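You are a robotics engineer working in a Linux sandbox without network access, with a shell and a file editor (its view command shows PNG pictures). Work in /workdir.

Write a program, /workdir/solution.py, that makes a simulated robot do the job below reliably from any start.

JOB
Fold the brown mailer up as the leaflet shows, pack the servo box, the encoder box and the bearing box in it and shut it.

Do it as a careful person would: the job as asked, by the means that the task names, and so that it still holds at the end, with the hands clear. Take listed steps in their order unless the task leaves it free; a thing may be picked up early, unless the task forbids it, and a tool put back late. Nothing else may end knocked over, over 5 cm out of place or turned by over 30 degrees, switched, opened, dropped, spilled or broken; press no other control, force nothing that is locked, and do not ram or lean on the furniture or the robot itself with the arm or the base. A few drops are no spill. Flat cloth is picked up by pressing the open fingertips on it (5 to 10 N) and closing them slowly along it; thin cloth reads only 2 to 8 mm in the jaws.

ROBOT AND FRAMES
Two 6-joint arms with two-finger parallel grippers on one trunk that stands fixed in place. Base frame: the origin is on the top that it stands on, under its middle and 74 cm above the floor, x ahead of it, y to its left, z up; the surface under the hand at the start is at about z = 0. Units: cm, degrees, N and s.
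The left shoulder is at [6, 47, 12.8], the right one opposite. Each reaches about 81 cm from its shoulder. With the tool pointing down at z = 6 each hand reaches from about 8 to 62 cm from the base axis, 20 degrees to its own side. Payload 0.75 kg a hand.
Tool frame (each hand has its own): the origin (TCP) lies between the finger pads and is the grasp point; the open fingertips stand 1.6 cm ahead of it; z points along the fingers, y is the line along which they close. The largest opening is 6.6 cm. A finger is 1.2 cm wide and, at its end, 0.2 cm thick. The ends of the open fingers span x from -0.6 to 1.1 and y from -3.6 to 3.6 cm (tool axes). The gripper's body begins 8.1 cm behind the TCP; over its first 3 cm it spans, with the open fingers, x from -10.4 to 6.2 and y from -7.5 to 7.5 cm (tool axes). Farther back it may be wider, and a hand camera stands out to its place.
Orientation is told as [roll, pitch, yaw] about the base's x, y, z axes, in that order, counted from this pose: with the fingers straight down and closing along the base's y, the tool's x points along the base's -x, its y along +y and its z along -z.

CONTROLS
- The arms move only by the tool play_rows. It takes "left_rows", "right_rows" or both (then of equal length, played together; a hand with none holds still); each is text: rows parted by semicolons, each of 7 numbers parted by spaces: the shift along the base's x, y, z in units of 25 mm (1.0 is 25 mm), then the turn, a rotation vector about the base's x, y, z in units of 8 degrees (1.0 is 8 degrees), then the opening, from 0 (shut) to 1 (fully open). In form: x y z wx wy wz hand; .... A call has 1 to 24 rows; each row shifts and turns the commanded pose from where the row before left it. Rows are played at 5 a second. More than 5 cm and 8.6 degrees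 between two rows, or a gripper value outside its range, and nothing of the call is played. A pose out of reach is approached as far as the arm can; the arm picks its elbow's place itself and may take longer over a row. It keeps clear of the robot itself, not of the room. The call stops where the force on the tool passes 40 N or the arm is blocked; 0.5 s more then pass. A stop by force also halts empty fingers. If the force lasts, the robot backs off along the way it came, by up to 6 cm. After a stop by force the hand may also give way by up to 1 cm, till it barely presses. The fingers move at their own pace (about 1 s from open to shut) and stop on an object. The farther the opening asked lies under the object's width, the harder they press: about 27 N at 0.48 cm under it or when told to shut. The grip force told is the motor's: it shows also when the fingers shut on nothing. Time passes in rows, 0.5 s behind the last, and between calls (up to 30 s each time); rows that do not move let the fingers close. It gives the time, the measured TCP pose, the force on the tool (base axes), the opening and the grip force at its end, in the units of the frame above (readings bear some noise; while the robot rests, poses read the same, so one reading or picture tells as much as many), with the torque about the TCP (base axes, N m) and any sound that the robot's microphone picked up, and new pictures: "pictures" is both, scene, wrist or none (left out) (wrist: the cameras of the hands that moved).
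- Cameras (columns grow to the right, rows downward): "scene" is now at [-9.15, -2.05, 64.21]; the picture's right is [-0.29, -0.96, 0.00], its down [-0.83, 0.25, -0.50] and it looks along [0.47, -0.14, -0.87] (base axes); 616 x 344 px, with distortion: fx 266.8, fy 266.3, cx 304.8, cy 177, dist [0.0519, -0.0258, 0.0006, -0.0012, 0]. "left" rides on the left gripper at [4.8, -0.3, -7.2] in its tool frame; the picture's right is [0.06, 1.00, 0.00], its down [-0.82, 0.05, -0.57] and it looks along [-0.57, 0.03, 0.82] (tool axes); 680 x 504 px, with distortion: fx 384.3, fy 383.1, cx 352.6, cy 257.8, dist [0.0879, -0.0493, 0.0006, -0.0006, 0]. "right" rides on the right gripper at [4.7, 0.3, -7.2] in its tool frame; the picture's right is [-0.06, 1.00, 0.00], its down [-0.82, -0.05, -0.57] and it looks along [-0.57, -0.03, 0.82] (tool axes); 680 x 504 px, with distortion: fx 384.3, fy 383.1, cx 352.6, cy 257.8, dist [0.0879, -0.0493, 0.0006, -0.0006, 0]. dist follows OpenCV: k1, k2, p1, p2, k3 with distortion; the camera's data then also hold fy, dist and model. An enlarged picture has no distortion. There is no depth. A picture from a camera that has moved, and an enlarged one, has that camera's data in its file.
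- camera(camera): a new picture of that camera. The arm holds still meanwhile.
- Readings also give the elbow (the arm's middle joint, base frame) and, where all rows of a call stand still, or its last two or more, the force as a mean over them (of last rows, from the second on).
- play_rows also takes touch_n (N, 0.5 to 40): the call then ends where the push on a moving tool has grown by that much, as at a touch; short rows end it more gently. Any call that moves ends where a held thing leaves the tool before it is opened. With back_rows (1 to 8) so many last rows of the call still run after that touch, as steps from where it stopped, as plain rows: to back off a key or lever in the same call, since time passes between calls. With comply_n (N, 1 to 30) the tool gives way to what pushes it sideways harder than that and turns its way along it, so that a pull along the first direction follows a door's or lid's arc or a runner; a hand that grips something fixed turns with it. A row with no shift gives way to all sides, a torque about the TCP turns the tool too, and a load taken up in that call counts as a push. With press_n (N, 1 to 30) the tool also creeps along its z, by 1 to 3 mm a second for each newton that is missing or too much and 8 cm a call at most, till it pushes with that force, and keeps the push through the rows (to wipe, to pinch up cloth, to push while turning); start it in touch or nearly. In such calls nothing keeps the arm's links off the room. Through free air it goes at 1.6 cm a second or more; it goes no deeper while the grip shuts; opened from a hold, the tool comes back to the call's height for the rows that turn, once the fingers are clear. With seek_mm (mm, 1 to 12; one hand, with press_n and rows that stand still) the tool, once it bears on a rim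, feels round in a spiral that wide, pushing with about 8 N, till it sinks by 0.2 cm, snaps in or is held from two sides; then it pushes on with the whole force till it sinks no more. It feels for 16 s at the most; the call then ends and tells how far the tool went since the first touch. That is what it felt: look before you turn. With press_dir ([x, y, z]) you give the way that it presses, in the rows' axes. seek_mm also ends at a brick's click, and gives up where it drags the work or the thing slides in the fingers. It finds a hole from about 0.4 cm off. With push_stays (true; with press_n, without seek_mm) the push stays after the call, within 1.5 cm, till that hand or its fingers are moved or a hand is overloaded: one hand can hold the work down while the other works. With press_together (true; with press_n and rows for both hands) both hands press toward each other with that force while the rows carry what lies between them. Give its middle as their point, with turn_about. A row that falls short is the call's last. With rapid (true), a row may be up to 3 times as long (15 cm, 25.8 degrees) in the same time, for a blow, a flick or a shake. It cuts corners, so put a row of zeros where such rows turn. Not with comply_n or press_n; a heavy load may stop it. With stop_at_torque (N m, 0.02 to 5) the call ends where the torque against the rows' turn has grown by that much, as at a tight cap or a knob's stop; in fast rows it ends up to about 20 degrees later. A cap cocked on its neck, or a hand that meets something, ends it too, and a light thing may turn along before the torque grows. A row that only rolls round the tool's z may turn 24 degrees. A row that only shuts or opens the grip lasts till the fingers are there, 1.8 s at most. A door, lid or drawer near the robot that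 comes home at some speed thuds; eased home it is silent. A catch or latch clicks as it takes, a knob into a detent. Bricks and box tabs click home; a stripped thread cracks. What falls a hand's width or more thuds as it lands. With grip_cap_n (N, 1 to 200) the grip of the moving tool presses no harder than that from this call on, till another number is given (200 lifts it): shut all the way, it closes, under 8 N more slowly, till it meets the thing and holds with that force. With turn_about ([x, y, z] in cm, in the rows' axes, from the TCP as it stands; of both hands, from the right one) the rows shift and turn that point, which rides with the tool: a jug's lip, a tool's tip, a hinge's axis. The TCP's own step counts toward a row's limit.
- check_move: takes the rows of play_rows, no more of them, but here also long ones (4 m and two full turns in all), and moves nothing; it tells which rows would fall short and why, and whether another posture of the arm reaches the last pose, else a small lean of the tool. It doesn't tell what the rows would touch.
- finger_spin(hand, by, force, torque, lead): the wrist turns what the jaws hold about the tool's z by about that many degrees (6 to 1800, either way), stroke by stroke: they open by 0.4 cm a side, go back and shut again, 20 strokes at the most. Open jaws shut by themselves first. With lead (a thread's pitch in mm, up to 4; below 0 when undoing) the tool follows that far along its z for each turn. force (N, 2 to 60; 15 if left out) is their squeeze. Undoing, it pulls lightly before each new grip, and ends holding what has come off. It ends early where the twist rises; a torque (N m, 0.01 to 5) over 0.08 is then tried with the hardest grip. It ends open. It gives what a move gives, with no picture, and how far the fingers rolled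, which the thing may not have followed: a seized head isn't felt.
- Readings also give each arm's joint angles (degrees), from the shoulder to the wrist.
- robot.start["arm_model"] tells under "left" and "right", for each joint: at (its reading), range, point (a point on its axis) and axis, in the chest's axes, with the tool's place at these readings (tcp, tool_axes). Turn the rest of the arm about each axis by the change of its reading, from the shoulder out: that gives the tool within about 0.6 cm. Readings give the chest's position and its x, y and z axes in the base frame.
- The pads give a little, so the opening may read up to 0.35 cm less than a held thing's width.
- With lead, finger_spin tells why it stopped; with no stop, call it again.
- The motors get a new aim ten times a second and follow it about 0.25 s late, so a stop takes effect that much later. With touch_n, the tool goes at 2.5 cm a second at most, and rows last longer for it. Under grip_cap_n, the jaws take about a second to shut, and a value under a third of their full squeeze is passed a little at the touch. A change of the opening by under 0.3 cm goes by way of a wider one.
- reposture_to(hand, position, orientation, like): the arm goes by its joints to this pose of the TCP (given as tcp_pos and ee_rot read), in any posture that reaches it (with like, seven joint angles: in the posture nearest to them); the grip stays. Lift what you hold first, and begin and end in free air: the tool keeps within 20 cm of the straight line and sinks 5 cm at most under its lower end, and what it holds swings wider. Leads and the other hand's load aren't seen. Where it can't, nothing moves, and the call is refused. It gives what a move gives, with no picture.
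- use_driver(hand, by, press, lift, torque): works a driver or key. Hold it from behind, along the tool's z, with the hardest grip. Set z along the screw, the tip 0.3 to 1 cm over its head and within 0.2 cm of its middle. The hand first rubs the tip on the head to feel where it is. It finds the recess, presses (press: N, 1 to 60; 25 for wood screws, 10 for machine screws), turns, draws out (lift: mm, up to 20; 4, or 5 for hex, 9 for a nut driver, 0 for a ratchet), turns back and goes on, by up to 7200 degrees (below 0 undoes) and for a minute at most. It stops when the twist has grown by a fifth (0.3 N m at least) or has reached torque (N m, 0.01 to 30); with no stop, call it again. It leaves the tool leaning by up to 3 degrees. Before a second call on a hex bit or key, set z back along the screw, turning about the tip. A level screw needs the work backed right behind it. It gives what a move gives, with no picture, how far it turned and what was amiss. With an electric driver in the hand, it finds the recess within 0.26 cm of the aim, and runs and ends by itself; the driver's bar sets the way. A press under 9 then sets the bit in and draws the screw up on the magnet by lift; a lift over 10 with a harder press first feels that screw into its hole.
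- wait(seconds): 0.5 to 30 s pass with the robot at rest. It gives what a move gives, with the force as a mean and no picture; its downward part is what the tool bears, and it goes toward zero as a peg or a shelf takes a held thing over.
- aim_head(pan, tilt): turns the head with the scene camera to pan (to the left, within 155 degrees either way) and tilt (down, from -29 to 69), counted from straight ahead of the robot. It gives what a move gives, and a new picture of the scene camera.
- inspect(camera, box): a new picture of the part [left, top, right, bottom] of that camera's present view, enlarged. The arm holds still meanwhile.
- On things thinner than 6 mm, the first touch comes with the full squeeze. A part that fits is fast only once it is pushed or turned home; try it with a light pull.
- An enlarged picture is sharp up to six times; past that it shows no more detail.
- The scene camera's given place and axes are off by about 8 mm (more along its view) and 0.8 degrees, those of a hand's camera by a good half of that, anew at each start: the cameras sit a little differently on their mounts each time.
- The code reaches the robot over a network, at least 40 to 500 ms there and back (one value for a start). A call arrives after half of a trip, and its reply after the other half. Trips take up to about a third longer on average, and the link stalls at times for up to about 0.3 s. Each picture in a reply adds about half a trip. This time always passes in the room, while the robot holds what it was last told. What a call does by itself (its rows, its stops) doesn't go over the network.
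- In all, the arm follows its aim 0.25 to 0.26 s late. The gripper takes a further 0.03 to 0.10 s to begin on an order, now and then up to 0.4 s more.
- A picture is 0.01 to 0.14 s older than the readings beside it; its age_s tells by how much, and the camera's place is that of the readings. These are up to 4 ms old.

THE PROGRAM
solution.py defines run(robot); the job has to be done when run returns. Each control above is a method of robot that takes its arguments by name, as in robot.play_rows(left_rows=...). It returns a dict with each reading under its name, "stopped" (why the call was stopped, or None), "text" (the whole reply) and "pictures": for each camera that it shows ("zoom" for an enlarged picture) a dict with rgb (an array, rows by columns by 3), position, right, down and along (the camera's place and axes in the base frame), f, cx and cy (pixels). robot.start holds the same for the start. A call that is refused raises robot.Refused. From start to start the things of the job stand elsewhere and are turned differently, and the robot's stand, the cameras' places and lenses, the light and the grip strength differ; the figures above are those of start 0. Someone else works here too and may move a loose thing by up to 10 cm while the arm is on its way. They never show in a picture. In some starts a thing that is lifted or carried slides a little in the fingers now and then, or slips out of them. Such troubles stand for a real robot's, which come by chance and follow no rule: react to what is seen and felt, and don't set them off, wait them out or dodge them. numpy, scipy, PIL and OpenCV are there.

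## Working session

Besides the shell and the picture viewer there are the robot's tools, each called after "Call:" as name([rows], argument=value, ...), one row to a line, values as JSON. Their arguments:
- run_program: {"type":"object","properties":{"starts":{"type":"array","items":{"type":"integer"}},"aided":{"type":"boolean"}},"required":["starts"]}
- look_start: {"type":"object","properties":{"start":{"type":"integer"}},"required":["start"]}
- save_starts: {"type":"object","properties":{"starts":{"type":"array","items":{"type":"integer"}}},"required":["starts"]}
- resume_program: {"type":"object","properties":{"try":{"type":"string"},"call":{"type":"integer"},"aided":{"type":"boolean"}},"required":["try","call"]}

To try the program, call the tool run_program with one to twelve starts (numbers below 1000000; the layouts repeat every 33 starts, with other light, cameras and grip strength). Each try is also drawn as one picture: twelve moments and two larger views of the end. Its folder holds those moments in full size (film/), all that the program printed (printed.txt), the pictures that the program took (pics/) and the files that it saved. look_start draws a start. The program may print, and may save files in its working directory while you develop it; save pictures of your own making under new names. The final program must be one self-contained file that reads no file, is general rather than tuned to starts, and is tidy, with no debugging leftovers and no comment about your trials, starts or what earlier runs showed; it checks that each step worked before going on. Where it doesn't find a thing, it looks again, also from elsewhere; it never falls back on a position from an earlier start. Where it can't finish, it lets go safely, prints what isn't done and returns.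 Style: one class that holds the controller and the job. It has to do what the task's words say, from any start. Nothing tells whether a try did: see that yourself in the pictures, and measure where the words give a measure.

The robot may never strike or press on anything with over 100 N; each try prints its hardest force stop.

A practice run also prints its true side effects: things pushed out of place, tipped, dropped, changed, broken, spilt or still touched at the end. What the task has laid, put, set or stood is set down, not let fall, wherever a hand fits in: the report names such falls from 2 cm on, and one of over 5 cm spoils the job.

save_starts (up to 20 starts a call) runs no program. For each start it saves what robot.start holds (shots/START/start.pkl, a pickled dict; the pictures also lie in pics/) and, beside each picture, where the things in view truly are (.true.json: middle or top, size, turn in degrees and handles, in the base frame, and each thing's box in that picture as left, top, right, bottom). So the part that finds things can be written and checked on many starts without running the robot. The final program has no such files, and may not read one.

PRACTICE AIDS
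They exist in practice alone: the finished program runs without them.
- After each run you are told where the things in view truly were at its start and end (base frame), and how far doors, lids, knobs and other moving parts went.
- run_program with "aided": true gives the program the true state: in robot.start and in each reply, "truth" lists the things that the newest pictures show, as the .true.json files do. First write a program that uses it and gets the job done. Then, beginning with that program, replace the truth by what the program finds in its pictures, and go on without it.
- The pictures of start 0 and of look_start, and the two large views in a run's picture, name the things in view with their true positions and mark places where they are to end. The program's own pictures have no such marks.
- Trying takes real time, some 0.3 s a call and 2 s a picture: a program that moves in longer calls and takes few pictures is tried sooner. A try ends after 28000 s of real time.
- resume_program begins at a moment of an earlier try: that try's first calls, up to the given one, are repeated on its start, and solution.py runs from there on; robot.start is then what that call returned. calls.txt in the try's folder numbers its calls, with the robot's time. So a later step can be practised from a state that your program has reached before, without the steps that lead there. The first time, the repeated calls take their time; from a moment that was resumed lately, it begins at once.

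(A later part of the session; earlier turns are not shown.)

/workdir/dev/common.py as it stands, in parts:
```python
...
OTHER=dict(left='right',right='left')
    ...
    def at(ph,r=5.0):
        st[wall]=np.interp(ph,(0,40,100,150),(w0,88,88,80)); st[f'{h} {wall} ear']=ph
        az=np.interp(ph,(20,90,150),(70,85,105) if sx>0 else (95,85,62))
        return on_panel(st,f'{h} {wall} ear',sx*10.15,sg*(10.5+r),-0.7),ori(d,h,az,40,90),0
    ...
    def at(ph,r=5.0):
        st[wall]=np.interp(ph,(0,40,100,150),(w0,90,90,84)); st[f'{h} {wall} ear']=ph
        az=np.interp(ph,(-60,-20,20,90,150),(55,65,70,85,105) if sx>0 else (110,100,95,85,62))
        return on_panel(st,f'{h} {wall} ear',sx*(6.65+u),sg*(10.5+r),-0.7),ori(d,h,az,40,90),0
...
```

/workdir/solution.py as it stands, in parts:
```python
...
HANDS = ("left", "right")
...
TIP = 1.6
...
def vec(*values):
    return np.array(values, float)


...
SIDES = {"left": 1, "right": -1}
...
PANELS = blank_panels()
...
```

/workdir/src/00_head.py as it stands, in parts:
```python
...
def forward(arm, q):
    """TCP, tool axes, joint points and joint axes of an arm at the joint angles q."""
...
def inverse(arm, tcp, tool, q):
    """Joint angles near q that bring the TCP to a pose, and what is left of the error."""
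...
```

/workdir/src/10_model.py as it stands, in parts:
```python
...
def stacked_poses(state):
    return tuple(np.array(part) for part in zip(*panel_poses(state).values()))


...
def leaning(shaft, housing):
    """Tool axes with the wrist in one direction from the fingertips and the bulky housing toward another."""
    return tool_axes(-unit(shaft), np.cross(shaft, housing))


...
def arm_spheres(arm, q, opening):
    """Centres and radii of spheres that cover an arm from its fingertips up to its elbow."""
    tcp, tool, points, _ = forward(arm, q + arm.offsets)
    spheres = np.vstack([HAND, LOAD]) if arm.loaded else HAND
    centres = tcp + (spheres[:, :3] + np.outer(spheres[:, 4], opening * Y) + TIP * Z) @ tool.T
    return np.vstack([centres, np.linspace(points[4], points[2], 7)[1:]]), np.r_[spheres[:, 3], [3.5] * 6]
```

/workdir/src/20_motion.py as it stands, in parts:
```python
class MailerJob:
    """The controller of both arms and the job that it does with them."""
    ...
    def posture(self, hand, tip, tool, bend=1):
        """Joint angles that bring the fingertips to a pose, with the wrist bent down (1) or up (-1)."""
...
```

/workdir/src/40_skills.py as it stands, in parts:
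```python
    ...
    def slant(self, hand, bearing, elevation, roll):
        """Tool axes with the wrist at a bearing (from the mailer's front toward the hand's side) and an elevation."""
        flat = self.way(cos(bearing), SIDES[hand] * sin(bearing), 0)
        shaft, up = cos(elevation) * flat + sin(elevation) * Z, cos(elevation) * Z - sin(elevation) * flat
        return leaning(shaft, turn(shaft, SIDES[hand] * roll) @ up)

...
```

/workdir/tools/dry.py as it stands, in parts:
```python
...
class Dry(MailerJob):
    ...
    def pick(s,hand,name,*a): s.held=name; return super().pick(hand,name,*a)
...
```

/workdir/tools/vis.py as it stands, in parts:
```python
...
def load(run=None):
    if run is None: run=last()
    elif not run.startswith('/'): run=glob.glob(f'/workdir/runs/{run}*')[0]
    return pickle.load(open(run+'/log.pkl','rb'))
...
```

```bash
cd /workdir && cat src/50_boxes.py src/90_run.py tools/dry.py tools/build.py dev/logged.py tools/lib.py
```

```text
    # ---------------------------------------------------------------- the small boxes

    def spot_boxes(self, names):
        """The places of small boxes on the table. One that the scene camera misses is sought by the hands."""
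        view, found = self.look("scene"), {}
        middle, half = ((self.edge - 12) / 2, 0), ((self.edge + 12) / 2, 60)
        for name in names:
            found[name] = self.spot_box(view, name, middle, half)
            for hand, x, y in [] if found[name] else [(hand, x, y) for y in (24, 44) for x in (28, 10) for hand in HANDS]:
                if (x, y) != (10, 44):
                    ways = [vec(0.3, 0, 1), vec(0, 0.3, 1), vec(0, -0.3, 1), vec(0.5, -0.3 * SIDES[hand], 1)]
                    found[name] = self.spot_box(self.peer(hand, vec(x, y * SIDES[hand], 0), ways, 34), name, middle, half)
                    self.stand_by(hand)
                if found[name]:
                    break
            if not found[name]:
                raise RuntimeError(f"the {name} is not found")
        return found

    def grasp_pose(self, hand, box, leans):
        """The easiest pose for taking a box by its long sides, with the hand leaning along it."""
        tip = box.place + 0.55 * Z
        tools = [(lean, leaning(cos(lean) * Z + sin(lean) * heading + sway * np.cross(Z, heading), heading), sway)
                 for heading in (turn(Z, box.yaw + half_turn) @ X for half_turn in (0, 180))
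                 for lean in leans for sway in (0, -0.14, 0.14)]
        _, tool, _ = max(tools, key=lambda t: min(self.ease(hand, tip + 2 * Z, t[1], FULL_OPENING), 3)
                         - abs(t[0]) / 60 - 4 * abs(t[2]) - np.linalg.norm(to_rotvec(t[1] @ leaning(Z, X).T)) / 400)
        return tip, tool

    def pick(self, hand, name, box, leans):
        """Picks a box up, looking again on the way down in case it has been moved."""
        tip, tool = self.grasp_pose(hand, box, leans)
        self.go(hand, tip + 11 * Z, tool, FULL_OPENING)
        for height in (11, 3.5):
            for _ in range(3):
                self.move(hand, (tip + height * Z, tool), free=True)
                seen = self.spot_box(self.look(hand), name, box.place, (12, 12))
                if seen is None:
                    raise RuntimeError(f"the {name} is no longer where it was")
                moved, twist = np.linalg.norm(seen.place - box.place), (seen.yaw - box.yaw + 90) % 180 - 90
                box, tip, tool = seen, seen.place + 0.55 * Z, turn(Z, twist) @ tool
                if moved < 1.5 and abs(twist) < 10:
                    break
                tip, tool = self.grasp_pose(hand, box, leans)
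                self.go(hand, tip + 7 * Z, tool)
        self.move(hand, (tip + 2.5 * Z, tool), free=True)
        self.move(hand, (tip,), step=0.7)
        self.move(hand, (tip, tool, 0))
        if abs(self.arms[hand].opening - BOXES[name].width) > 0.7:
            self.move(hand, (tip, tool, FULL_OPENING))
            raise RuntimeError(f"the {name} is not between the fingers")
        self.arms[hand].loaded = True
        self.move(hand, (tip + 4.5 * Z,), step=1.5, free=True)
        return tool

    def set_down(self, hand, tip, spare):
        """Lowers the box in a hand to a place and opens the fingers by some way."""
        arm = self.arms[hand]
        if arm.opening < 2:
            arm.loaded = False
            raise RuntimeError("the box has slipped from the fingers")
        self.move(hand, (tip + 1.2 * Z,), step=1.2)
        self.move(hand, (tip,), step=0.4)
        arm.loaded = False
        self.move(hand, (None, None, min(arm.opening + spare, FULL_OPENING)))

    def set_down_anywhere(self, hand):
        """Puts a carried box down below the hand, or beside the mailer if that is in the way."""
        arm = self.arms[hand]
        tip, tool = self.pose(hand)
        if arm.opening < 2:
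            arm.loaded = False
            return
        if tip[2] > 3 and (tip[0] > self.edge - 4 or cdist([tip[:2]], self.rim()[:, :2]).min() < 7):
            tip = vec(24, 32 * SIDES[hand], 6)
            self.go(hand, tip, tool)
        self.set_down(hand, vec(*tip[:2], 0.6 if tip[2] > 3 else tip[2]), 2)

    def clear_table(self):
        """Moves the boxes that lie where the blank will be worked on to the table's front corners."""
        def is_aside(box):
            return box.place[0] > 17 and (box.place[1] > 38 or box.place[1] < -49)

        def move_one():
            name = max((name for name in boxes if not is_aside(boxes[name])), key=lambda name: boxes[name].place[0])
            hand = "left" if boxes[name].place[1] > 0 else "right"
            taken = [box.place for other, box in boxes.items() if other != name] + list(self.rim())
            places = [vec(x, y, 0) for x, y in PARKING_PLACES if y * SIDES[hand] > 0]
            place = max(places, key=lambda place: min(cdist([place], taken).min(), 8.5))
            tool = self.pick(hand, name, boxes[name], (0, 15, -15, 30, -30))
            heading = np.degrees(np.arctan2(tool[0, 1], -tool[1, 1]))
            turns = [turn(Z, yaw - heading) @ tool for yaw in range(0, 360, 180)]
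            tool = max(turns, key=lambda axes: self.ease(hand, place + 2.5 * Z, axes, FULL_OPENING))
            self.go(hand, place + 5 * Z, tool)
            self.set_down(hand, place + 0.55 * Z, 1.5)
            self.back_out(hand, 6)
            self.stand_by(hand)

        def measure():
            boxes.update(self.spot_boxes(BOXES))
            self.locate()

        boxes = self.spot_boxes(BOXES)
        self.ensure("clear the boxes away", lambda: all(map(is_aside, boxes.values())), move_one, measure, tries=7)

    def stow(self, name):
        """Picks a box up and lays it in its place on the mailer's floor, coming in under the tuck flap."""
        box, slot = self.spot_boxes([name])[name], BOXES[name]
        hand = "left" if box.place[1] > self.state["y"] else "right"
        self.stand_by(OTHER[hand])
        self.pick(hand, name, box, (16,))
        tool = leaning(self.way(sin(16), -sin(slot.lean), cos(16)), self.way(1, 0, 0))
        tip = self.at(0.5, slot.slot, 0.85 + 0.02 * abs(slot.lean))
        way_in = [self.at(5.5, 18 * SIDES[hand], 11), self.at(5.5, 6 * SIDES[hand], 10), tip + self.way(1.5, 0, 9), tip + 7 * Z]
        self.go(hand, way_in[0], tool)
        self.move(hand, *zip(way_in[1:]), free=True)
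        self.set_down(hand, tip, 0.8)
        self.move(hand, *zip(way_in[:1:-1]), step=1.5)
        self.note_packed(self.look(hand))
        self.move(hand, *zip(way_in[1::-1]), free=True)
        self.stand_by(hand)

    def note_packed(self, view):
        """Notes the boxes that a view shows on the mailer's floor."""
        for name in BOXES:
            box = self.spot_box(view, name, self.at(0, 0, 0), (7, 11), CARD)
            if box and np.all(np.abs((box.place - self.at(0, 0, 0)) @ turn(Z, self.state["yaw"])) < (5, 8.5, 1)):
                self.packed.add(name)

    def pack(self):
        """Lays the three boxes side by side in the mailer."""
        def measure(name):
            self.locate()
            if name not in self.packed:
                self.note_packed(self.peer("left", self.at(0, 0, 0), [self.way(0.45, 0.3, 1), self.way(0.4, 0.5, 1)], 24))
                self.stand_by("left")

        self.carry(*PACKING_PLACE, within=1.5)
        self.stand_by("right")
        for name in BOXES:
            self.ensure(f"pack the {name}", lambda: name in self.packed, lambda: self.stow(name), lambda: measure(name), tries=4)

    # ---------------------------------------------------------------- the job

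    def prepare(self):
        for _ in range(3):
            self.find_blank()
            if self.calibrate():
                return
        raise RuntimeError("the cameras do not agree on where the blank lies")

    def run(self):
        stages = [("finding the mailer", self.prepare), ("making room on the table", self.clear_table),
                  ("raising the front and back wall", self.raise_walls), ("folding the ears", self.fold_ears),
                  ("locking the side walls", self.raise_sides), ("folding the lid's flaps", self.fold_lid_flaps),
                  ("packing the boxes", self.pack), ("shutting the lid", self.shut)]
        try:
            while stages:
                stages[0][1]()
                stages.pop(0)
            print("The mailer is folded, packed and shut.")
        except RuntimeError as trouble:
            print(f"Stopped, {trouble}. Not done: {', '.join(name for name, _ in stages)}.")
            self.let_go()
        for hand in HANDS:
            try:
                self.stand_by(hand)
            except RuntimeError as trouble:
                print(f"The {hand} hand stays where it is: {trouble}.")


def run(robot):
    MailerJob(robot).run()
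"""dry.py starts... : the whole job against a perfect robot and perfect outcomes (reach, planner, clearance)"""
exec(open('/workdir/tools/lib.py').read())
import os,inspect,traceback
EDGES=dict(enumerate((39.9,39.1,39.3,39.5,34.4,39.1,38.3,34.3,39.2,38.7,34,33.8,39.1,38.9,38.7,39.3,39.5,38.9,33.6,38.8)))
class Dry(MailerJob):
    def __init__(s,n):
        d=pickle.load(open(f'/workdir/shots/{n}/start.pkl','rb')); super().__init__(SimpleNamespace(start=d)); s.n=n; s.calls=s.pics=0; s.said=set()
        T=json.load(open(glob.glob(f'/workdir/shots/{n}/pics/*scene.true.json')[0])); s.T=T if isinstance(T,list) else T.get('things',T)
        s.boxes={t['name']:SimpleNamespace(place=vec(*t['centre'][:2],0),yaw=t['yaw']) for t in s.T if t['name'] in BOXES}
    def who(s): return [f.function for f in inspect.stack(0)[2:9] if f.function not in('call','play','move','<lambda>','act','ensure')][:2]
    def call(s,name,**a):
        s.calls+=1
        if name=='reposture_to': s.arms[a['hand']].q=np.array(a['like'])[JOINTS]
        if name=='aim_head': return s.robot.start
    def look(s,c,box=None): s.pics+=1
    def look_at(s,p): s.pics+=1
    def play(s,paths,free=False,**o):
        for h,p in paths.items():
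            a=s.arms[h]; qs=np.array([q for q,_ in p]); reach=max(np.linalg.norm(forward(a,q)[2][4]-a.points[1]) for q in qs); w=[]
            if reach>55.5: w+=['reach %.0f'%reach]
            if np.abs(qs[:,4]).min()<11.5: w+=['q4 %.0f'%np.abs(qs[:,4]).min()]
            if qs[:,2].max()>162: w+=['folded %.0f'%qs[:,2].max()]
            if np.abs(np.diff(np.vstack([a.q,qs]),axis=0)).max()>17: w+=['jump']
            b=s.arms[OTHER[h]]; C,R=arm_spheres(b,b.q,b.opening); g=m=99
            for q,op in p[::2]+p[-1:]:
                c,r=arm_spheres(a,q,op); g=min(g,(cdist(c,C)-R-r[:,None]).min()); m=min(m,(np.hypot(c[:,0],c[:,1])-r).min())
            if g<1 and len(paths)==1: w+=['hands %.1f'%g]
            if m<4: w+=['mast %.1f'%m]
            if w and (h,*s.who()) not in s.said: s.said.add((h,*s.who())); print('  ',s.n,h,s.who(),*w,qs[-1].round())
            if os.environ.get('V'): print('     ',h,s.who(),len(p),qs[-1].round())
            a.q=a.goal=p[-1][0]; a.asked=a.opening=p[-1][1]
            if a.asked==0: a.opening=BOXES[s.held].width if a.loaded or 'pick' in s.who() else .3 if 'carry' in [f.function for f in inspect.stack(0)[:6]] else 0
        s.calls+=(len(p)+23)//24
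    def prepare(s):
        s.cameras={h:s.view(h,s.robot.start['pictures'][h]) for h in HANDS}; s.state=true_state(s.T,s.state)
        for h in HANDS: s.stand_by(h)
        if os.environ.get('CAL'):
            for h in HANDS:
                for p in s.calibration_poses(h,9): s.go(h,*p,6.6)
                s.stand_by(h)
        s.edge=EDGES[s.n]
    def locate(s,angles=None,others=(),hand=None,target=None):
        s.best_state=lambda v,g,sp:(s.state,1); super().locate(angles,others,hand,target)
    def spot_boxes(s,names): s.pics+=1; return {n:s.boxes[n] for n in names}
    def spot_box(s,v,name,*a): return s.boxes[name]
    def pick(s,hand,name,*a): s.held=name; return super().pick(hand,name,*a)
    def set_down(s,hand,tip,*a):
        super().set_down(hand,tip,*a); y=s.pose(hand)[1][:,1]; s.boxes[s.held]=SimpleNamespace(place=tip*vec(1,1,0),yaw=np.degrees(np.arctan2(y[1],y[0]))+90)
    def lock_side(s,h): super().lock_side(h); s.clicks+=2
    def ensure(s,what,done,act,measure,**k):
        def w():
            try: act()
            except RuntimeError as e: print('  ',s.n,'TROUBLE',what,e,[f.name for f in traceback.extract_tb(e.__traceback__)][1:6]); raise
        super().ensure(what,done,w,measure,**k)
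for n in map(int,sys.argv[1:]):
    t=time.time(); J=Dry(n); J.run(); print(n,'calls',J.calls,'pics',J.pics,'%.0fs'%(time.time()-t),flush=True)
"""build.py            -> final solution.py
   build.py dev [k=v]  -> with logging (resume=run:call, stop=stage number, do=python code)"""
import sys,glob
files=sorted(glob.glob('/workdir/src/*.py')); s=''.join(open(f).read() for f in files)
if len(sys.argv)>1: s+='\nOPT=%r\n'%dict(a.split('=',1) for a in sys.argv[2:])+open('/workdir/dev/logged.py').read()
compile(s,'solution.py','exec')
open('/workdir/solution.py','w').write(s)
import pickle, copy, glob, time, traceback, inspect as _ins
np.set_printoptions(precision=1, suppress=True, linewidth=200)
def true_state(truth, state):
    state = dict(state)
    for t in truth:
        if t['name'] == 'brown mailer': state.update(x=t['centre'][0], y=t['centre'][1], yaw=(t['yaw'] + 90) % 360 - 180, tilt=t['tilt'])
        elif 'now' in t:
            n = t['name'][13:].replace('lid wing', 'wing').replace('wall top', 'top').replace(' wall', '').replace('tuck flap', 'tuck')
            state[n.replace('left', 'R').replace('right', 'left').replace('R', 'right')] = t['now']
    return state
def short(n): return n.replace('left ', 'L').replace('right ', 'R').replace(' ear', 'E')
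class Logged(MailerJob):
    def __init__(self, robot):
        self.log, self.n, self.true, self.t0, self.stage, self.snaps, self.things = [], 0, {}, time.time(), 0, {}, {}
        self.out = open('trace.txt', 'w', buffering=1)
        if 'resume' in OPT:
            run, call = OPT['resume'].split(':')
            self.__dict__.update(pickle.load(open(glob.glob(f'/workdir/runs/{run}*')[0] + '/snaps.pkl', 'rb'))[int(call)]); self.robot = robot
        else: super().__init__(robot)
        self.start = {k: v for k, v in robot.start.items() if k != 'pictures'}
    def say(self, *a): print('#%d' % self.n, *a, file=self.out)
    def snap(self):
        keep = {k: v for k, v in self.__dict__.items() if k not in ('robot', 'log', 'out', 'snaps', 't0', 'reply', 'cameras', 'overview', 'start')}
        lite = lambda v: SimpleNamespace(**{k: x for k, x in vars(v).items() if k != 'maps'})
        self.snaps[self.n] = dict(copy.deepcopy(keep), cameras={h: lite(v) for h, v in self.cameras.items()}, overview=self.overview and lite(self.overview))
    def call(self, name, **args):
        who = [f.function for f in _ins.stack(0)[1:9] if f.function not in ('call', 'play', 'move', '<lambda>', 'act', 'ensure', 'wrapped')][:2]
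        try: r = super().call(name, **args)
        except RuntimeError as e: self.say('REFUSED', who, e); raise
        self.n += 1; self.true = true_state(r.get('truth', []), self.true)
        for t in r.get('truth', []):
            if t['name'].endswith('box'): self.things[t['name']] = t
        pics = {k: dict(p, rgb=cv2.imencode('.jpg', p['rgb'][..., ::-1], [cv2.IMWRITE_JPEG_QUALITY, 97, cv2.IMWRITE_JPEG_SAMPLING_FACTOR, cv2.IMWRITE_JPEG_SAMPLING_FACTOR_444])[1]) for k, p in (r.get('pictures') or {}).items()}
        self.log.append(dict(r, n=self.n, call=name, args=args, who=who, pictures=pics, state=dict(self.state), true=dict(self.true), arms={h: (a.q, a.goal, a.opening, a.offsets.copy()) for h, a in self.arms.items()}))
        if r.get('stopped'): self.say('STOP', who, r['stopped'][8:85])
        if r.get('heard'): self.say('HEARD', r['heard'])
        for k in r:
            if 'reach' in k or 'short' in k: self.say('SHORT', who, k, str(r[k])[:90])
        return r
    def best_state(self, *a):
        r = super().best_state(*a); self.sup = r[1]; return r
    def locate(self, angles=None, *a, **k):
        try: super().locate(angles, *a, **k)
        finally:
            T = self.true; f = lambda n, p=0: '%s=%.*f' % (short(n), p, self.state[n]) + ('(%+.*f)' % (p, self.state[n] - T[n]) if n in T and abs(self.state[n] - T[n]) > (.25 if p else 1.5) else '')
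            off = [f'{short(n)}!{T[n]:.0f}' for n in PANELS if n in T and n not in (angles or {}) and abs(T[n] - self.state[n]) > 9]
            self.say('  ', _ins.stack(0)[1].function[:9], f('x', 1), f('y', 1), f('yaw'), *[f(n) for n in angles or {}], *off, 'sup %.2f' % self.sup if self.sup < .85 else '', 'TILT %s' % T['tilt'] if T.get('tilt') else '')
            self.snap()
    def ensure(self, what, done, act, measure, **k):
        def wrapped():
            self.snap(); self.say(what, 't=%d real=%d' % (self.log[-1].get('time_s', 0) if self.log else 0, time.time() - self.t0))
            try: act()
            except RuntimeError as e: self.say('TROUBLE', str(e)[:100], [f.name for f in traceback.extract_tb(e.__traceback__)][1:6]); raise
        super().ensure(what, done, wrapped, measure, **k)
    def calibrate(self):
        ok = super().calibrate(); T = self.true
        self.say('calibrated', ok, 'edge %.1f' % self.edge, vec(*(self.state[k] - T.get(k, 0) for k in ('x', 'y', 'yaw'))), *[a.offsets for a in self.arms.values()], 'real=%d' % (time.time() - self.t0)); return ok
    def spot_box(self, view, name, *a):
        b = super().spot_box(view, name, *a); t = self.things.get(name)
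        if b and t and (np.linalg.norm(b.place[:2] - t['centre'][:2]) > .45 or abs((b.yaw - t['yaw'] + 180) % 360 - 180) > 3 or b.likeness < .65): self.say('  ', name, view.camera, 'err', b.place[:2] - t['centre'][:2], (b.yaw - t['yaw'] + 180) % 360 - 180, 'like %.2f' % b.likeness)
        return b
for k, name in enumerate(('prepare', 'clear_table', 'raise_walls', 'fold_ears', 'raise_sides', 'fold_lid_flaps', 'pack', 'shut')):
    def stage(self, k=k, name=name):
        if k < self.stage or k > int(OPT.get('stop', 99)): return
        self.stage = k; self.snap(); self.say('==', k, name); getattr(MailerJob, name)(self)
    setattr(Logged, name, stage)
def run(robot):
    d = Logged(robot)
    try:
        if 'do' in OPT: exec(open(OPT['do']).read(), dict(globals(), d=d))
        else: d.run()
    except BaseException: d.say('CRASH', traceback.format_exc()[-900:]); raise
    finally:
        d.say('END', ' '.join('%s=%.0f' % (short(n), v) for n, v in d.true.items()), 'real=%d' % (time.time() - d.t0))
        pickle.dump(d.snaps, open('snaps.pkl', 'wb')); pickle.dump(d.log, open('log.pkl', 'wb'))
import sys,glob,pickle,json,time,numpy as np,cv2
sys.path.insert(0,'/workdir/tools')
from vis import grid,load
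exec(''.join(open(f).read() for f in sorted(glob.glob('/workdir/src/*.py'))))
np.set_printoptions(precision=2,suppress=True,linewidth=200)
def true_state(truth,state):
    state=dict(state)
    for t in truth:
        if t['name']=='brown mailer': state.update(x=t['centre'][0],y=t['centre'][1],yaw=t['yaw']-90)
        elif 'now' in t:
            n=t['name'][13:].replace('lid wing','wing').replace('wall top','top').replace(' wall','').replace('tuck flap','tuck')
            state[n.replace('left','R').replace('right','left').replace('R','right')]=t['now']
    return state
def draw(J,view,rgb,state,reach=4):
    m=J.match(view,state,reach); im=np.ascontiguousarray(rgb.copy()); rots,shifts=stacked_poses(state)
    P=turned(rots[RIM_PANEL],RIM_PLACE)+shifts[RIM_PANEL]
    for u in J.project(view,P)[::2]:
        if abs(u).max()<3000: cv2.circle(im,(int(u[0]+.5),int(u[1]+.5)),0,(90,90,255),-1)
    if m:
        for u,w in zip(m.pixels,m.weight): cv2.circle(im,(int(u[0]+.5),int(u[1]+.5)),1,(0,255,0) if w==1 else (255,255,0),-1)
    return im
```

```bash
cd /workdir && sed -i 's/inspect.stack(0)\[:6\]\]/inspect.stack(0)[:10]]/' tools/dry.py && (timeout 280 python3 tools/dry.py 1 0 2 3 4 > /tmp/d1.txt 2>&1 & timeout 280 python3 tools/dry.py 11 15 16 7 10 > /tmp/d2.txt 2>&1; wait); cat /tmp/d1.txt /tmp/d2.txt | cut -c1-200
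```

```text
   1 right ['go', 'fold_front_wall'] reach 56 [ 26.  50.  57.  57.  90. -85.]
   1 right ['fold_front_wall', 'w'] reach 56 [ 26.  59.  60.  58.  83. -95.]
   1 left ['fold_ear', 'fold'] jump [ 52.  -3. 154. 140.  24. -66.]
Stopped, the right hand cannot reach [ 28.1 -22.4   8. ]. Not done: locking the side walls, folding the lid's flaps, packing the boxes, shutting the lid.
1 calls 194 pics 29 5s
   0 right ['go', 'fold_front_wall'] reach 57 [ 25.  52.  53.  57.  91. -83.]
   0 right ['fold_front_wall', 'w'] reach 56 [ 25.  61.  56.  58.  84. -94.]
   0 right ['w', 'carry'] reach 56 [ 42.  37.  56.  18.  74. -54.]
   0 right ['go', 'press'] reach 56 [48. 32. 65. 18. 80. 57.]
   0 left ['fold_ear', 'fold'] jump [ 50.  -2. 153. 136.  25. -64.]
   0 right ['go', 'fold_ear'] reach 56 [ 18.  44.  57.  48.  95. -19.]
Stopped, the right hand cannot reach [ 28.9 -22.4   8. ]. Not done: locking the side walls, folding the lid's flaps, packing the boxes, shutting the lid.
0 calls 207 pics 33 5s
   2 left ['go', 'stand_by'] reach 59 [ 13. -25. 115.   0.  90.  13.]
   2 right ['go', 'fold_front_wall'] reach 56 [ 26.  50.  56.  57.  90. -84.]
   2 right ['fold_front_wall', 'w'] reach 56 [ 26.  60.  59.  58.  83. -95.]
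   2 right ['w', 'carry'] reach 56 [ 43.  35.  58.  18.  73. -54.]
   2 left ['fold_ear', 'fold'] jump [ 51.  -3. 153. 139.  24. -65.]
Stopped, the right hand cannot reach [ 28.3 -22.4   8. ]. Not done: locking the side walls, folding the lid's flaps, packing the boxes, shutting the lid.
2 calls 194 pics 29 4s
   3 right ['go', 'fold_front_wall'] reach 56 [ 25.  51.  55.  57.  90. -84.]
   3 right ['fold_front_wall', 'w'] reach 56 [ 26.  60.  58.  58.  83. -95.]
   3 right ['w', 'carry'] reach 56 [ 43.  36.  57.  18.  73. -54.]
   3 right ['go', 'press'] reach 56 [48. 31. 66. 18. 79. 57.]
   3 left ['fold_ear', 'fold'] jump [ 51.  -3. 153. 138.  25. -65.]
Stopped, the right hand cannot reach [ 28.5 -22.4   8. ]. Not done: locking the side walls, folding the lid's flaps, packing the boxes, shutting the lid.
3 calls 208 pics 33 5s
   4 left ['fold_back_wall', 'w'] mast 2.9 [ 87.  31. 123.  14. -53. -18.]
   4 left ['overfold', 'fold_back_wall'] mast 2.2 [ 83.  39.  85.  99. -29. -79.]
   4 left ['go', 'fold_ear'] q4 8 [ 64. -28. 153.  49.   8.  36.]
   4 left ['fold_ear', 'fold'] q4 6 jump [ 65.  -7. 158. 164.  22. -80.]
   4 right ['fold_ear', 'fold'] jump [ 52.  -6. 158. 131.  27. -62.]
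   4 right ['go', 'square_wall'] folded 164 [ 31.  -2. 164. 121.  60. 166.]
   4 right ['square_wall', 'raise_sides'] folded 162 [ 55.  11. 151. 148.  55. 160.]
   4 right ['roll_side', 'w'] hands 0.6 [56. 25. 88.  0. 67. 53.]
   4 left ['roll_side', 'w'] hands 0.6 [56. 25. 88.  0. 67. 53.]
   4 left ['stow', 'w'] reach 57 [64. 39. 58. 17. 86. 61.]
The mailer is folded, packed and shut.
4 calls 424 pics 76 12s
   11 right ['go', 'stand_by'] reach 57 [ 13. -25. 115.   0.  90.  13.]
   11 left ['fold_back_wall', 'w'] mast 2.3 [ 88.  31. 123.  16. -53. -18.]
   11 left ['overfold', 'fold_back_wall'] mast 1.6 [ 84.  39.  85.  99. -29. -79.]
   11 left ['go', 'fold_ear'] q4 7 [ 66. -29. 154.  40.   7.  46.]
   11 left ['fold_ear', 'fold'] q4 5 jump [ 67.  -7. 159. 168.  22. -83.]
   11 right ['fold_ear', 'fold'] jump [ 53.  -7. 158. 134.  26. -63.]
   11 right ['go', 'square_wall'] folded 165 [ 32.  -2. 165. 123.  60. 166.]
   11 right ['square_wall', 'raise_sides'] folded 163 [ 57.  11. 152. 150.  55. 159.]
   11 right ['roll_side', 'w'] hands 0.6 [56. 25. 89.  0. 67. 53.]
   11 left ['roll_side', 'w'] hands 0.6 [56. 25. 89.  0. 67. 53.]
   11 left ['stow', 'w'] reach 57 [64. 39. 58. 17. 86. 61.]
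The mailer is folded, packed and shut.
11 calls 423 pics 76 9s
   15 right ['go', 'fold_front_wall'] reach 56 [ 26.  50.  56.  57.  90. -84.]
   15 right ['fold_front_wall', 'w'] reach 56 [ 26.  60.  59.  58.  83. -95.]
   15 right ['w', 'carry'] reach 56 [ 43.  36.  58.  18.  73. -54.]
   15 right ['go', 'press'] reach 56 [48. 31. 66. 18. 79. 57.]
   15 left ['fold_ear', 'fold'] jump [ 51.  -3. 153. 138.  24. -65.]
Stopped, the right hand cannot reach [ 28.3 -22.4   8. ]. Not done: locking the side walls, folding the lid's flaps, packing the boxes, shutting the lid.
15 calls 207 pics 33 4s
   16 left ['go', 'stand_by'] reach 58 [ 13. -25. 115.   0.  90.  13.]
   16 right ['go', 'fold_front_wall'] reach 56 [ 25.  51.  55.  57.  90. -84.]
   16 right ['fold_front_wall', 'w'] reach 56 [ 26.  60.  58.  58.  83. -95.]
   16 right ['w', 'carry'] reach 56 [ 43.  36.  57.  18.  73. -54.]
   16 right ['go', 'press'] reach 56 [48. 31. 66. 18. 79. 57.]
   16 left ['fold_ear', 'fold'] jump [ 51.  -3. 153. 138.  24. -64.]
Stopped, the right hand cannot reach [ 28.5 -22.4   8. ]. Not done: locking the side walls, folding the lid's flaps, packing the boxes, shutting the lid.
16 calls 195 pics 29 4s
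   7 right ['go', 'stand_by'] reach 60 [ 13. -25. 115.   0.  90.  13.]
   7 left ['fold_back_wall', 'w'] mast 2.8 [ 87.  31. 123.  15. -53. -18.]
   7 left ['overfold', 'fold_back_wall'] mast 2.1 [ 83.  39.  85.  99. -29. -79.]
   7 left ['go', 'fold_ear'] q4 8 [ 65. -28. 153.  47.   8.  38.]
   7 left ['fold_ear', 'fold'] q4 6 jump [ 65.  -7. 159. 165.  22. -81.]
   7 right ['fold_ear', 'fold'] jump [ 52.  -6. 158. 131.  27. -62.]
   7 right ['go', 'square_wall'] folded 164 [ 31.  -2. 164. 121.  60. 166.]
   7 right ['square_wall', 'raise_sides'] folded 162 [ 56.  11. 151. 148.  55. 160.]
   7 right ['roll_side', 'w'] hands 0.6 [56. 25. 88.  0. 67. 53.]
   7 left ['roll_side', 'w'] hands 0.6 [56. 25. 88.  0. 67. 53.]
   7 left ['stow', 'w'] reach 57 [64. 39. 58. 17. 86. 61.]
The mailer is folded, packed and shut.
7 calls 411 pics 72 11s
   10 left ['go', 'stand_by'] reach 60 [ 13. -25. 115.   0.  90.  13.]
   10 left ['fold_back_wall', 'w'] mast 2.5 [ 88.  31. 123.  15. -53. -18.]
   10 left ['overfold', 'fold_back_wall'] mast 1.8 [ 84.  39.  85.  99. -29. -79.]
   10 left ['go', 'fold_ear'] q4 7 [ 66. -29. 153.  43.   7.  43.]
   10 left ['fold_ear', 'fold'] q4 5 jump [ 66.  -7. 159. 167.  22. -82.]
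   10 right ['fold_ear', 'fold'] jump [ 53.  -6. 158. 133.  27. -63.]
   10 right ['go', 'square_wall'] folded 165 [ 32.  -2. 165. 122.  60. 166.]
   10 right ['square_wall', 'raise_sides'] folded 163 [ 56.  11. 152. 149.  55. 159.]
   10 right ['roll_side', 'w'] hands 0.6 [56. 25. 89.  0. 67. 53.]
   10 left ['roll_side', 'w'] hands 0.6 [56. 25. 89.  0. 67. 53.]
   10 left ['stow', 'w'] reach 57 [64. 39. 58. 17. 86. 61.]
The mailer is folded, packed and shut.
10 calls 424 pics 76 9s
```

```bash
cd /workdir && grep -n "def nudge" -A22 dev/common.py; grep -n "def ear" -A26 dev/common.py; python3 - <<'E'
exec(open('/workdir/tools/lib.py').read())
d=pickle.load(open('/workdir/shots/1/start.pkl','rb')); J=MailerJob(SimpleNamespace(start=d))
print(J.arms['left'].limits, J.arms['right'].limits)
E
```

```text
73:def nudge(d,h,wall,hold=10):
74-    sg=SIDES[h]; sx=1 if wall=='front' else -1; R=ori(d,h,65 if sx>0 else 112,35,90)
75-    def P(x,y,z): return d.W(sx*x,sg*y,z)
76-    must(d,d.go(h,P(10,17,10 if sx>0 else 7),R,0)); must(d,d.move(h,(P(10,14,5),),(P(9.7,9,5),),free=True)); must(d,d.move(h,(P(6.9,9,5),),step=.5)); d.locate(tag='nudge')
77-    d.call('wait',seconds=hold); must(d,d.move(h,(P(9.7,9,5),),step=.4)); must(d,d.move(h,(P(10,14,5),),(P(8,20,8),),free=True)); d.locate(tag='free')
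78-def carry(d,h,x,y,yaw=0):
79-    sg=SIDES[h]; R=leaning(d.D(0,sg*sin(22),cos(22)),d.D(0,-sg,0)); p=d.W(6.65,sg*4,3.8)
80-    must(d,d.go(h,p+9*Z,R,4)); must(d,d.move(h,(p+4.5*Z,),free=True)); must(d,d.move(h,(p,),step=1)); d.move(h,(p,R,0)); d.locate(tag='pinched')
81-    T=turn(Z,yaw-d.state['yaw']); to=vec(x,y,0)+T@(p-d.W(0,0,0))
82-    must(d,d.move(h,(to+0.1*Z,T@R),step=1)); d.move(h,(None,None,4)); must(d,d.move(h,(to+9*Z,),step=1.5)); d.locate(tag='carried')
83:def nudge(d,h,wall,hold=10):
84-    sg=SIDES[h]; sx=1 if wall=='front' else -1; R=ori(d,h,65,35,90) if sx>0 else ori(d,h,100,20,-30)
85-    def P(x,y,z): return d.W(sx*x,sg*y,z)
86-    must(d,d.go(h,P(10.5,19,10 if sx>0 else 7),R,0)); must(d,d.move(h,(P(10.5,14,5),),(P(10.5,9.3,5),),free=True)); must(d,d.move(h,(P(7.0,9.3,5),),step=.5)); d.locate(tag='nudge')
87-    d.call('wait',seconds=hold); must(d,d.move(h,(P(10,9.3,5),),step=.3)); must(d,d.move(h,(P(10,14,5),),(P(8,22,8),),free=True)); d.locate(tag='free')
88-def sidewall(d,h):
89-    sg=SIDES[h]
90-    def P(x,y,z): return d.W(x,sg*y,z)
91-    R=ori(d,h,50,25,90)
92-    must(d,d.go(h,P(9,27,8),R,0)); must(d,d.move(h,(P(9,27,0),),(P(8.3,26.5,-2.6),),free=True)); must(d,d.move(h,(P(5.3,24.3,-2.6),),(P(5.2,24.2,0),),step=0.6)); d.locate(tag='under')
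93-    def up(th):
94-        r,x,az,el=table(th,((0,13.4,5.2,50,25),(25,13.2,4.5,55,22),(50,12.3,2.5,80,15),(70,11,1,90,15),(90,9.6,1,90,15)))
95-        return P(x,10.82+r*cos(th)+.4*sin(th),.15+r*sin(th)-.4*cos(th)),ori(d,h,az,el,90),0
96-    must(d,d.move(h,*[up(a) for a in range(5,81,5)],step=1.2)); d.locate(tag='80')
97-    def roll(ps,r=4.5):
98-        c2=vec(10.82-.66*sin(ps/2),7.48+.66*cos(ps/2)); Ti=c2+r*vec(-sin(ps),cos(ps))+.2*vec(cos(ps),sin(ps))
99-        el,=table(ps,((0,14),(45,32),(90,62),(120,84),(135,90))); w=vec(sin(el),-cos(el))
100-        op=min(6.5,max(0,(11.0-Ti[0])/w[0])); m=Ti+op/2*w
101-        return P(1,*m),ori(d,h,90,el,90),op
102-    t,R,op=roll(0); must(d,d.move(h,(t+d.D(0,sg*1.5,0),R,op),(t+d.D(0,sg*1.5,0),R,op),roll(0),step=1)); d.locate(tag='0')
103-    for a,b in ((0,60),(60,120),(120,145)):
104-        d.force(h,*[roll(p) for p in range(a+5,b+1,5)],step=1); d.locate(tag=str(b)); d.show(h)
105-    R=ori(d,h,90,90,90)
28:def ear(d,h,wall,top=160,hold=20):
29-    sg=SIDES[h]; sx=1 if wall=='front' else -1; st=dict(d.state); w0=st[wall]
30-    def at(ph,r=5.0):
31-        st[wall]=np.interp(ph,(0,40,100,150),(w0,88,88,80)); st[f'{h} {wall} ear']=ph
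32-        az=np.interp(ph,(20,90,150),(70,85,105) if sx>0 else (95,85,62))
33-        return on_panel(st,f'{h} {wall} ear',sx*10.15,sg*(10.5+r),-0.7),ori(d,h,az,40,90),0
34-    p,R,_=at(-22); out=d.D(0,sg,0)
35-    must(d,d.go(h,p+4*out+8*Z,R,0)); must(d,d.move(h,(p+4*out+Z,),(p+3*out,),free=True)); must(d,d.move(h,(p,),step=1))
36-    must(d,d.move(h,*[at(a) for a in range(-10,top+1,10)],step=1)); d.locate(tag=f'{h} {wall} ear')
37-    d.call('wait',seconds=hold)
38-    must(d,d.move(h,*[at(a) for a in range(top-10,69,-16)],step=1.5)); must(d,d.move(h,(d.goal(h)[0]+4*out+2*Z,),(d.goal(h)[0]+8*out+8*Z,),free=True)); d.locate(tag='free')
39-def sidewall(d,h):
40-    sg=SIDES[h]
41-    def P(x,y,z): return d.W(x,sg*y,z)
42-    R=ori(d,h,50,25,90)
43-    must(d,d.go(h,P(9,27,8),R,0)); must(d,d.move(h,(P(9,27,0),),(P(8.3,26.5,-2.6),),free=True)); must(d,d.move(h,(P(5.3,24.3,-2.6),),(P(5.2,24.2,0),),step=0.6)); d.locate(tag='under')
44-    def up(th):
45-        r,x,az,el=table(th,((0,13.4,5.2,50,25),(25,13.2,4.5,55,22),(50,12.3,2.5,80,15),(70,11,1,90,15),(90,9.6,1,90,15)))
46-        return P(x,10.82+r*cos(th)+.4*sin(th),.15+r*sin(th)-.4*cos(th)),ori(d,h,az,el,90),0
47-    must(d,d.move(h,*[up(a) for a in range(5,81,5)],step=1.2)); d.zoom((33,sg*10,5),90,'80')
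48-    def roll(ps,r=4.5):
49-        c2=vec(10.82-.66*sin(ps/2),7.48+.66*cos(ps/2)); Ti=c2+r*vec(-sin(ps),cos(ps))+.2*vec(cos(ps),sin(ps))
50-        el,=table(ps,((0,14),(45,32),(90,62),(120,84),(135,90))); w=vec(sin(el),-cos(el))
51-        op=min(6.5,max(0,(11.0-Ti[0])/w[0])); m=Ti+op/2*w
52-        return P(1,*m),ori(d,h,90,el,90),op
53-    t,R,op=roll(0); must(d,d.move(h,(t+d.D(0,sg*1.5,0),R,op),(t+d.D(0,sg*1.5,0),R,op),roll(0),step=1)); d.zoom((33,sg*10,5),90,'0')
54-    for a,b in ((0,60),(60,120),(120,160)):
--
62:def ear(d,h,wall,top=160,hold=20,u=3.0):
63-    sg=SIDES[h]; sx=1 if wall=='front' else -1; st=dict(d.state); w0=st[wall]; e0=min(0,st[f'{h} {wall} ear'])
64-    def at(ph,r=5.0):
65-        st[wall]=np.interp(ph,(0,40,100,150),(w0,90,90,84)); st[f'{h} {wall} ear']=ph
66-        az=np.interp(ph,(-60,-20,20,90,150),(55,65,70,85,105) if sx>0 else (110,100,95,85,62))
67-        return on_panel(st,f'{h} {wall} ear',sx*(6.65+u),sg*(10.5+r),-0.7),ori(d,h,az,40,90),0
68-    p,R,_=at(e0-22); out=d.D(sx*sin(-e0),sg*cos(e0),0)
69-    must(d,d.go(h,p+4*out+8*Z,R,0)); must(d,d.move(h,(p+4*out+Z,),(p+3*out,),free=True)); must(d,d.move(h,(p,),step=1)); out=d.D(0,sg,0)
70-    must(d,d.move(h,*[at(a) for a in np.arange(top,e0-15,-10)[::-1]],step=1)); d.locate(tag=f'{h} {wall} ear')
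71-    d.call('wait',seconds=hold)
72-    must(d,d.move(h,*[at(a) for a in range(top-10,69,-16)],step=1.5)); must(d,d.move(h,(d.goal(h)[0]+4*out+2*Z,),(d.goal(h)[0]+8*out+8*Z,),free=True)); d.locate(tag='free')
73-def nudge(d,h,wall,hold=10):
74-    sg=SIDES[h]; sx=1 if wall=='front' else -1; R=ori(d,h,65 if sx>0 else 112,35,90)
75-    def P(x,y,z): return d.W(sx*x,sg*y,z)
76-    must(d,d.go(h,P(10,17,10 if sx>0 else 7),R,0)); must(d,d.move(h,(P(10,14,5),),(P(9.7,9,5),),free=True)); must(d,d.move(h,(P(6.9,9,5),),step=.5)); d.locate(tag='nudge')
77-    d.call('wait',seconds=hold); must(d,d.move(h,(P(9.7,9,5),),step=.4)); must(d,d.move(h,(P(10,14,5),),(P(8,20,8),),free=True)); d.locate(tag='free')
78-def carry(d,h,x,y,yaw=0):
79-    sg=SIDES[h]; R=leaning(d.D(0,sg*sin(22),cos(22)),d.D(0,-sg,0)); p=d.W(6.65,sg*4,3.8)
80-    must(d,d.go(h,p+9*Z,R,4)); must(d,d.move(h,(p+4.5*Z,),free=True)); must(d,d.move(h,(p,),step=1)); d.move(h,(p,R,0)); d.locate(tag='pinched')
81-    T=turn(Z,yaw-d.state['yaw']); to=vec(x,y,0)+T@(p-d.W(0,0,0))
82-    must(d,d.move(h,(to+0.1*Z,T@R),step=1)); d.move(h,(None,None,4)); must(d,d.move(h,(to+9*Z,),step=1.5)); d.locate(tag='carried')
83-def nudge(d,h,wall,hold=10):
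84-    sg=SIDES[h]; sx=1 if wall=='front' else -1; R=ori(d,h,65,35,90) if sx>0 else ori(d,h,100,20,-30)
85-    def P(x,y,z): return d.W(sx*x,sg*y,z)
86-    must(d,d.go(h,P(10.5,19,10 if sx>0 else 7),R,0)); must(d,d.move(h,(P(10.5,14,5),),(P(10.5,9.3,5),),free=True)); must(d,d.move(h,(P(7.0,9.3,5),),step=.5)); d.locate(tag='nudge')
87-    d.call('wait',seconds=hold); must(d,d.move(h,(P(10,9.3,5),),step=.3)); must(d,d.move(h,(P(10,14,5),),(P(8,22,8),),free=True)); d.locate(tag='free')
88-def sidewall(d,h):
[[-175.  175.]
 [-104.   70.]
 [   2.  178.]
 [-175.  175.]
 [-105.  126.]
 [-175.  175.]] [[-175.  175.]
 [-104.   70.]
 [   2.  178.]
 [-175.  175.]
 [-105.  126.]
 [-175.  175.]]
```

```bash
cd /workdir && cat >> tools/lib.py <<'E'
def job(n=1,edge=39.1,**state):
    d=pickle.load(open(f'/workdir/shots/{n}/start.pkl','rb')); J=MailerJob(SimpleNamespace(start=d)); J.edge=edge; J.state.update(state)
    for h in HANDS: a=J.arms[h]; a.q=a.goal=J.posture(h,vec(28,42*SIDES[h],21),leaning(Z,X))
    return J
def judge(J,hand,poses,bend=1,skip=3.5,states=None):
    """worst: limit margin, |q4|, reach, fold, card clearance (beyond skip from the tip), table, mast, other hand, biggest joint step per cm"""
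    arm,other=J.arms[hand],J.arms[OTHER[hand]]; C,R=arm_spheres(other,other.q,other.opening); out=[]; q=None
    lows,highs=(np.array([np.r_[pick(p.outline,axis=0),0] for p in PANELS.values()])[:,None] for pick in (np.min,np.max))
    for i,(tip,tool,op) in enumerate(poses):
        if q is None:
            try: q=J.posture(hand,tip,tool,bend)
            except RuntimeError: return None
        q0=q; q,e=inverse(arm,tip-TIP*tool[:,2],tool,q)
        if e>.3: return None
        rots,shifts=stacked_poses({**J.state,**(states[i] if states else {})}); c,r=arm_spheres(arm,q,op); far=((c-tip)@tool[:,2]<-skip)|(np.linalg.norm(c-tip,axis=1)>12)
        loc=(c-shifts[:,None])@rots; card=np.linalg.norm(loc-np.clip(loc,lows,highs),axis=2).min(0)-.15-r
        tab=np.hypot(np.maximum(c[:,0]-J.edge,0),np.maximum(c[:,2],0))-r
        out.append((np.minimum(q-arm.limits[:,0],arm.limits[:,1]-q).min(),abs(q[4]),-np.linalg.norm(forward(arm,q)[2][4]-arm.points[1]),-q[2],card[far].min(),tab[far].min(),(np.hypot(c[:,0],c[:,1])-r).min(),(cdist(c,C)-R-r[:,None]).min(),-np.abs(q-q0).max()))
    o=np.array(out).min(0); return dict(zip('lim q4 reach fold card table mast hand step'.split(),np.round(o*[1,1,-1,-1,1,1,1,1,-1],1)))
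def merit(j): return -99 if j is None else min(j['lim']/8,(j['q4']-12)/5,(57-j['reach'])/2,(166-j['fold'])/4,j['card']*1.5,j['table']*1.5,(j['mast']-3)/1.5,j['hand']/1.5)
def fmt(j): return 'None' if j is None else ' '.join('%s=%g'%kv for kv in j.items())
E
python3 - <<'E'
exec(open('/workdir/tools/lib.py').read())
ears={f'{h} {w} ear':90 for h in HANDS for w in WALLS}
Js=[job(1,e,x=e-4.2,y=0,yaw=yaw,back=80,front=85,**ears) for e,yaw in ((33.5,0),(40,6),(40,0),(33.5,6))]
for J in Js:
    a=J.arms['left']; a.q=J.posture('left',J.at(.5,4,.3),J.slant('left',60,72,135)); a.opening=0
res=[]
for b in (90,100,110):
  for e in (20,28,36):
    for r in range(-180,180,20):
        js=[judge(J,'right',[(J.at(*p),J.slant('right',b,e,r),0) for p in ((-10.5,-19,7),(-10.5,-14,5),(-10.5,-9.3,5),(-8.3,-9.3,5),(-10,-14,5),(-8,-22,8))]) for J in Js]
        res.append((min(map(merit,js)),b,e,r,min(js,key=merit)))
for m,b,e,r,j in sorted(res,key=lambda t:-t[0])[:8]: print(round(m,2),b,e,r,fmt(j))
E
```

```text
-0.6 90 20 -100 lim=15.5 q4=55.7 reach=23 fold=162.5 card=-0.4 table=1.1 mast=20.4 hand=14.5 step=30.7
-0.6 90 20 -80 lim=15.5 q4=55.7 reach=23 fold=162.5 card=-0.4 table=1.1 mast=20.3 hand=14.6 step=30.8
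-0.6 90 20 80 lim=15.5 q4=55.7 reach=23 fold=162.5 card=-0.4 table=1.1 mast=20.4 hand=14.5 step=30.7
-0.6 90 20 100 lim=15.5 q4=55.7 reach=23 fold=162.5 card=-0.4 table=1.1 mast=20.5 hand=14.6 step=30.7
-0.75 90 20 0 lim=6.5 q4=55.7 reach=23 fold=162.5 card=-0.5 table=2.6 mast=20.6 hand=14.6 step=30.8
-0.75 100 20 -120 lim=10.3 q4=54 reach=21.1 fold=167.7 card=-0.5 table=1.4 mast=19.9 hand=14.6 step=36.1
-0.75 100 20 60 lim=10.3 q4=53.9 reach=21.1 fold=167.7 card=-0.5 table=1.4 mast=19.9 hand=14.6 step=36.1
-0.75 100 36 40 lim=17.6 q4=23.2 reach=24.2 fold=160.4 card=-0.5 table=5.6 mast=17.8 hand=14.5 step=45.1
```

```bash
cd /workdir && python3 - <<'E'
exec(open('/workdir/tools/lib.py').read())
ears={f'{h} {w} ear':90 for h in HANDS for w in WALLS}
Js=[job(1,e,x=e-4.2,y=0,yaw=yaw,back=80,front=85,**ears) for e,yaw in ((33.5,0),(40,6),(40,0),(33.5,6))]
for J in Js:
    a=J.arms['left']; a.q=J.posture('left',J.at(.5,4,.3),J.slant('left',60,72,135)); a.opening=0
res=[]
for b in (90,95,100,105):
  for e in (20,26,32):
    for r in range(-180,180,15):
        js=[judge(J,'right',[(J.at(*p),J.slant('right',b,e,r),0) for p in ((-10.5,-19,7),(-10.5,-14,5),(-10.5,-9.3,5),(-7.1,-9.3,5),(-10,-14,5),(-10,-19,7))],states=[{},{},{},dict(back=91),dict(back=91),dict(back=91)]) for J in Js]
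        res.append((min(map(merit,js)),b,e,r,min(js,key=merit)))
for m,b,e,r,j in sorted(res,key=lambda t:-t[0])[:14]+[t for t in res if t[1:4]==(100,20,-30)]: print(round(m,2),b,e,r,fmt(j))
E
```

```text
-0.3 105 26 -105 lim=4.9 q4=41 reach=22.1 fold=167.2 card=-0.1 table=2.5 mast=17.8 hand=13.8 step=18.2
-0.3 105 26 75 lim=5.1 q4=41 reach=22.1 fold=167.2 card=-0.1 table=2.5 mast=19.5 hand=13.8 step=18.3
-0.42 100 20 -120 lim=10.3 q4=53.7 reach=21.8 fold=167.7 card=-0.2 table=1.4 mast=19.9 hand=13.8 step=16.6
-0.42 100 20 60 lim=10.3 q4=53.6 reach=21.8 fold=167.7 card=-0.2 table=1.4 mast=19.9 hand=13.8 step=16.6
-0.45 95 20 -135 lim=12.7 q4=54.5 reach=22.7 fold=165.3 card=-0.3 table=0.7 mast=20.3 hand=13.8 step=16.8
-0.45 95 20 45 lim=12.7 q4=54.5 reach=22.7 fold=165.3 card=-0.3 table=2.1 mast=20.3 hand=13.8 step=16.8
-0.45 100 20 -105 lim=10.3 q4=53.7 reach=21.8 fold=167.7 card=-0.3 table=1.1 mast=19.3 hand=13.8 step=16.6
-0.45 100 20 75 lim=10.3 q4=53.6 reach=21.8 fold=167.7 card=-0.3 table=1.1 mast=20.4 hand=13.8 step=16.6
-0.6 95 20 -120 lim=12.7 q4=54.5 reach=22.7 fold=165.3 card=-0.4 table=1.4 mast=20.4 hand=13.8 step=16.8
-0.6 95 20 -45 lim=12.7 q4=54.5 reach=22.7 fold=165.3 card=-0.4 table=2.1 mast=19.1 hand=14 step=16.8
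-0.6 95 20 30 lim=12.7 q4=54.5 reach=22.7 fold=165.3 card=-0.4 table=3.1 mast=20.3 hand=13.8 step=16.8
-0.6 95 20 60 lim=12.7 q4=54.5 reach=22.7 fold=165.3 card=-0.4 table=1.4 mast=20.4 hand=13.8 step=16.8
-0.6 95 20 135 lim=12.7 q4=54.6 reach=22.7 fold=165.3 card=-0.4 table=0.7 mast=20.4 hand=14 step=16.8
-0.6 95 26 -135 lim=14.5 q4=43.5 reach=23.5 fold=163.5 card=-0.4 table=2.2 mast=19.7 hand=13.7 step=18.7
-0.9 100 20 -30 lim=10.3 q4=53.6 reach=21.8 fold=167.7 card=-0.6 table=3.1 mast=19.1 hand=13.9 step=16.6
```

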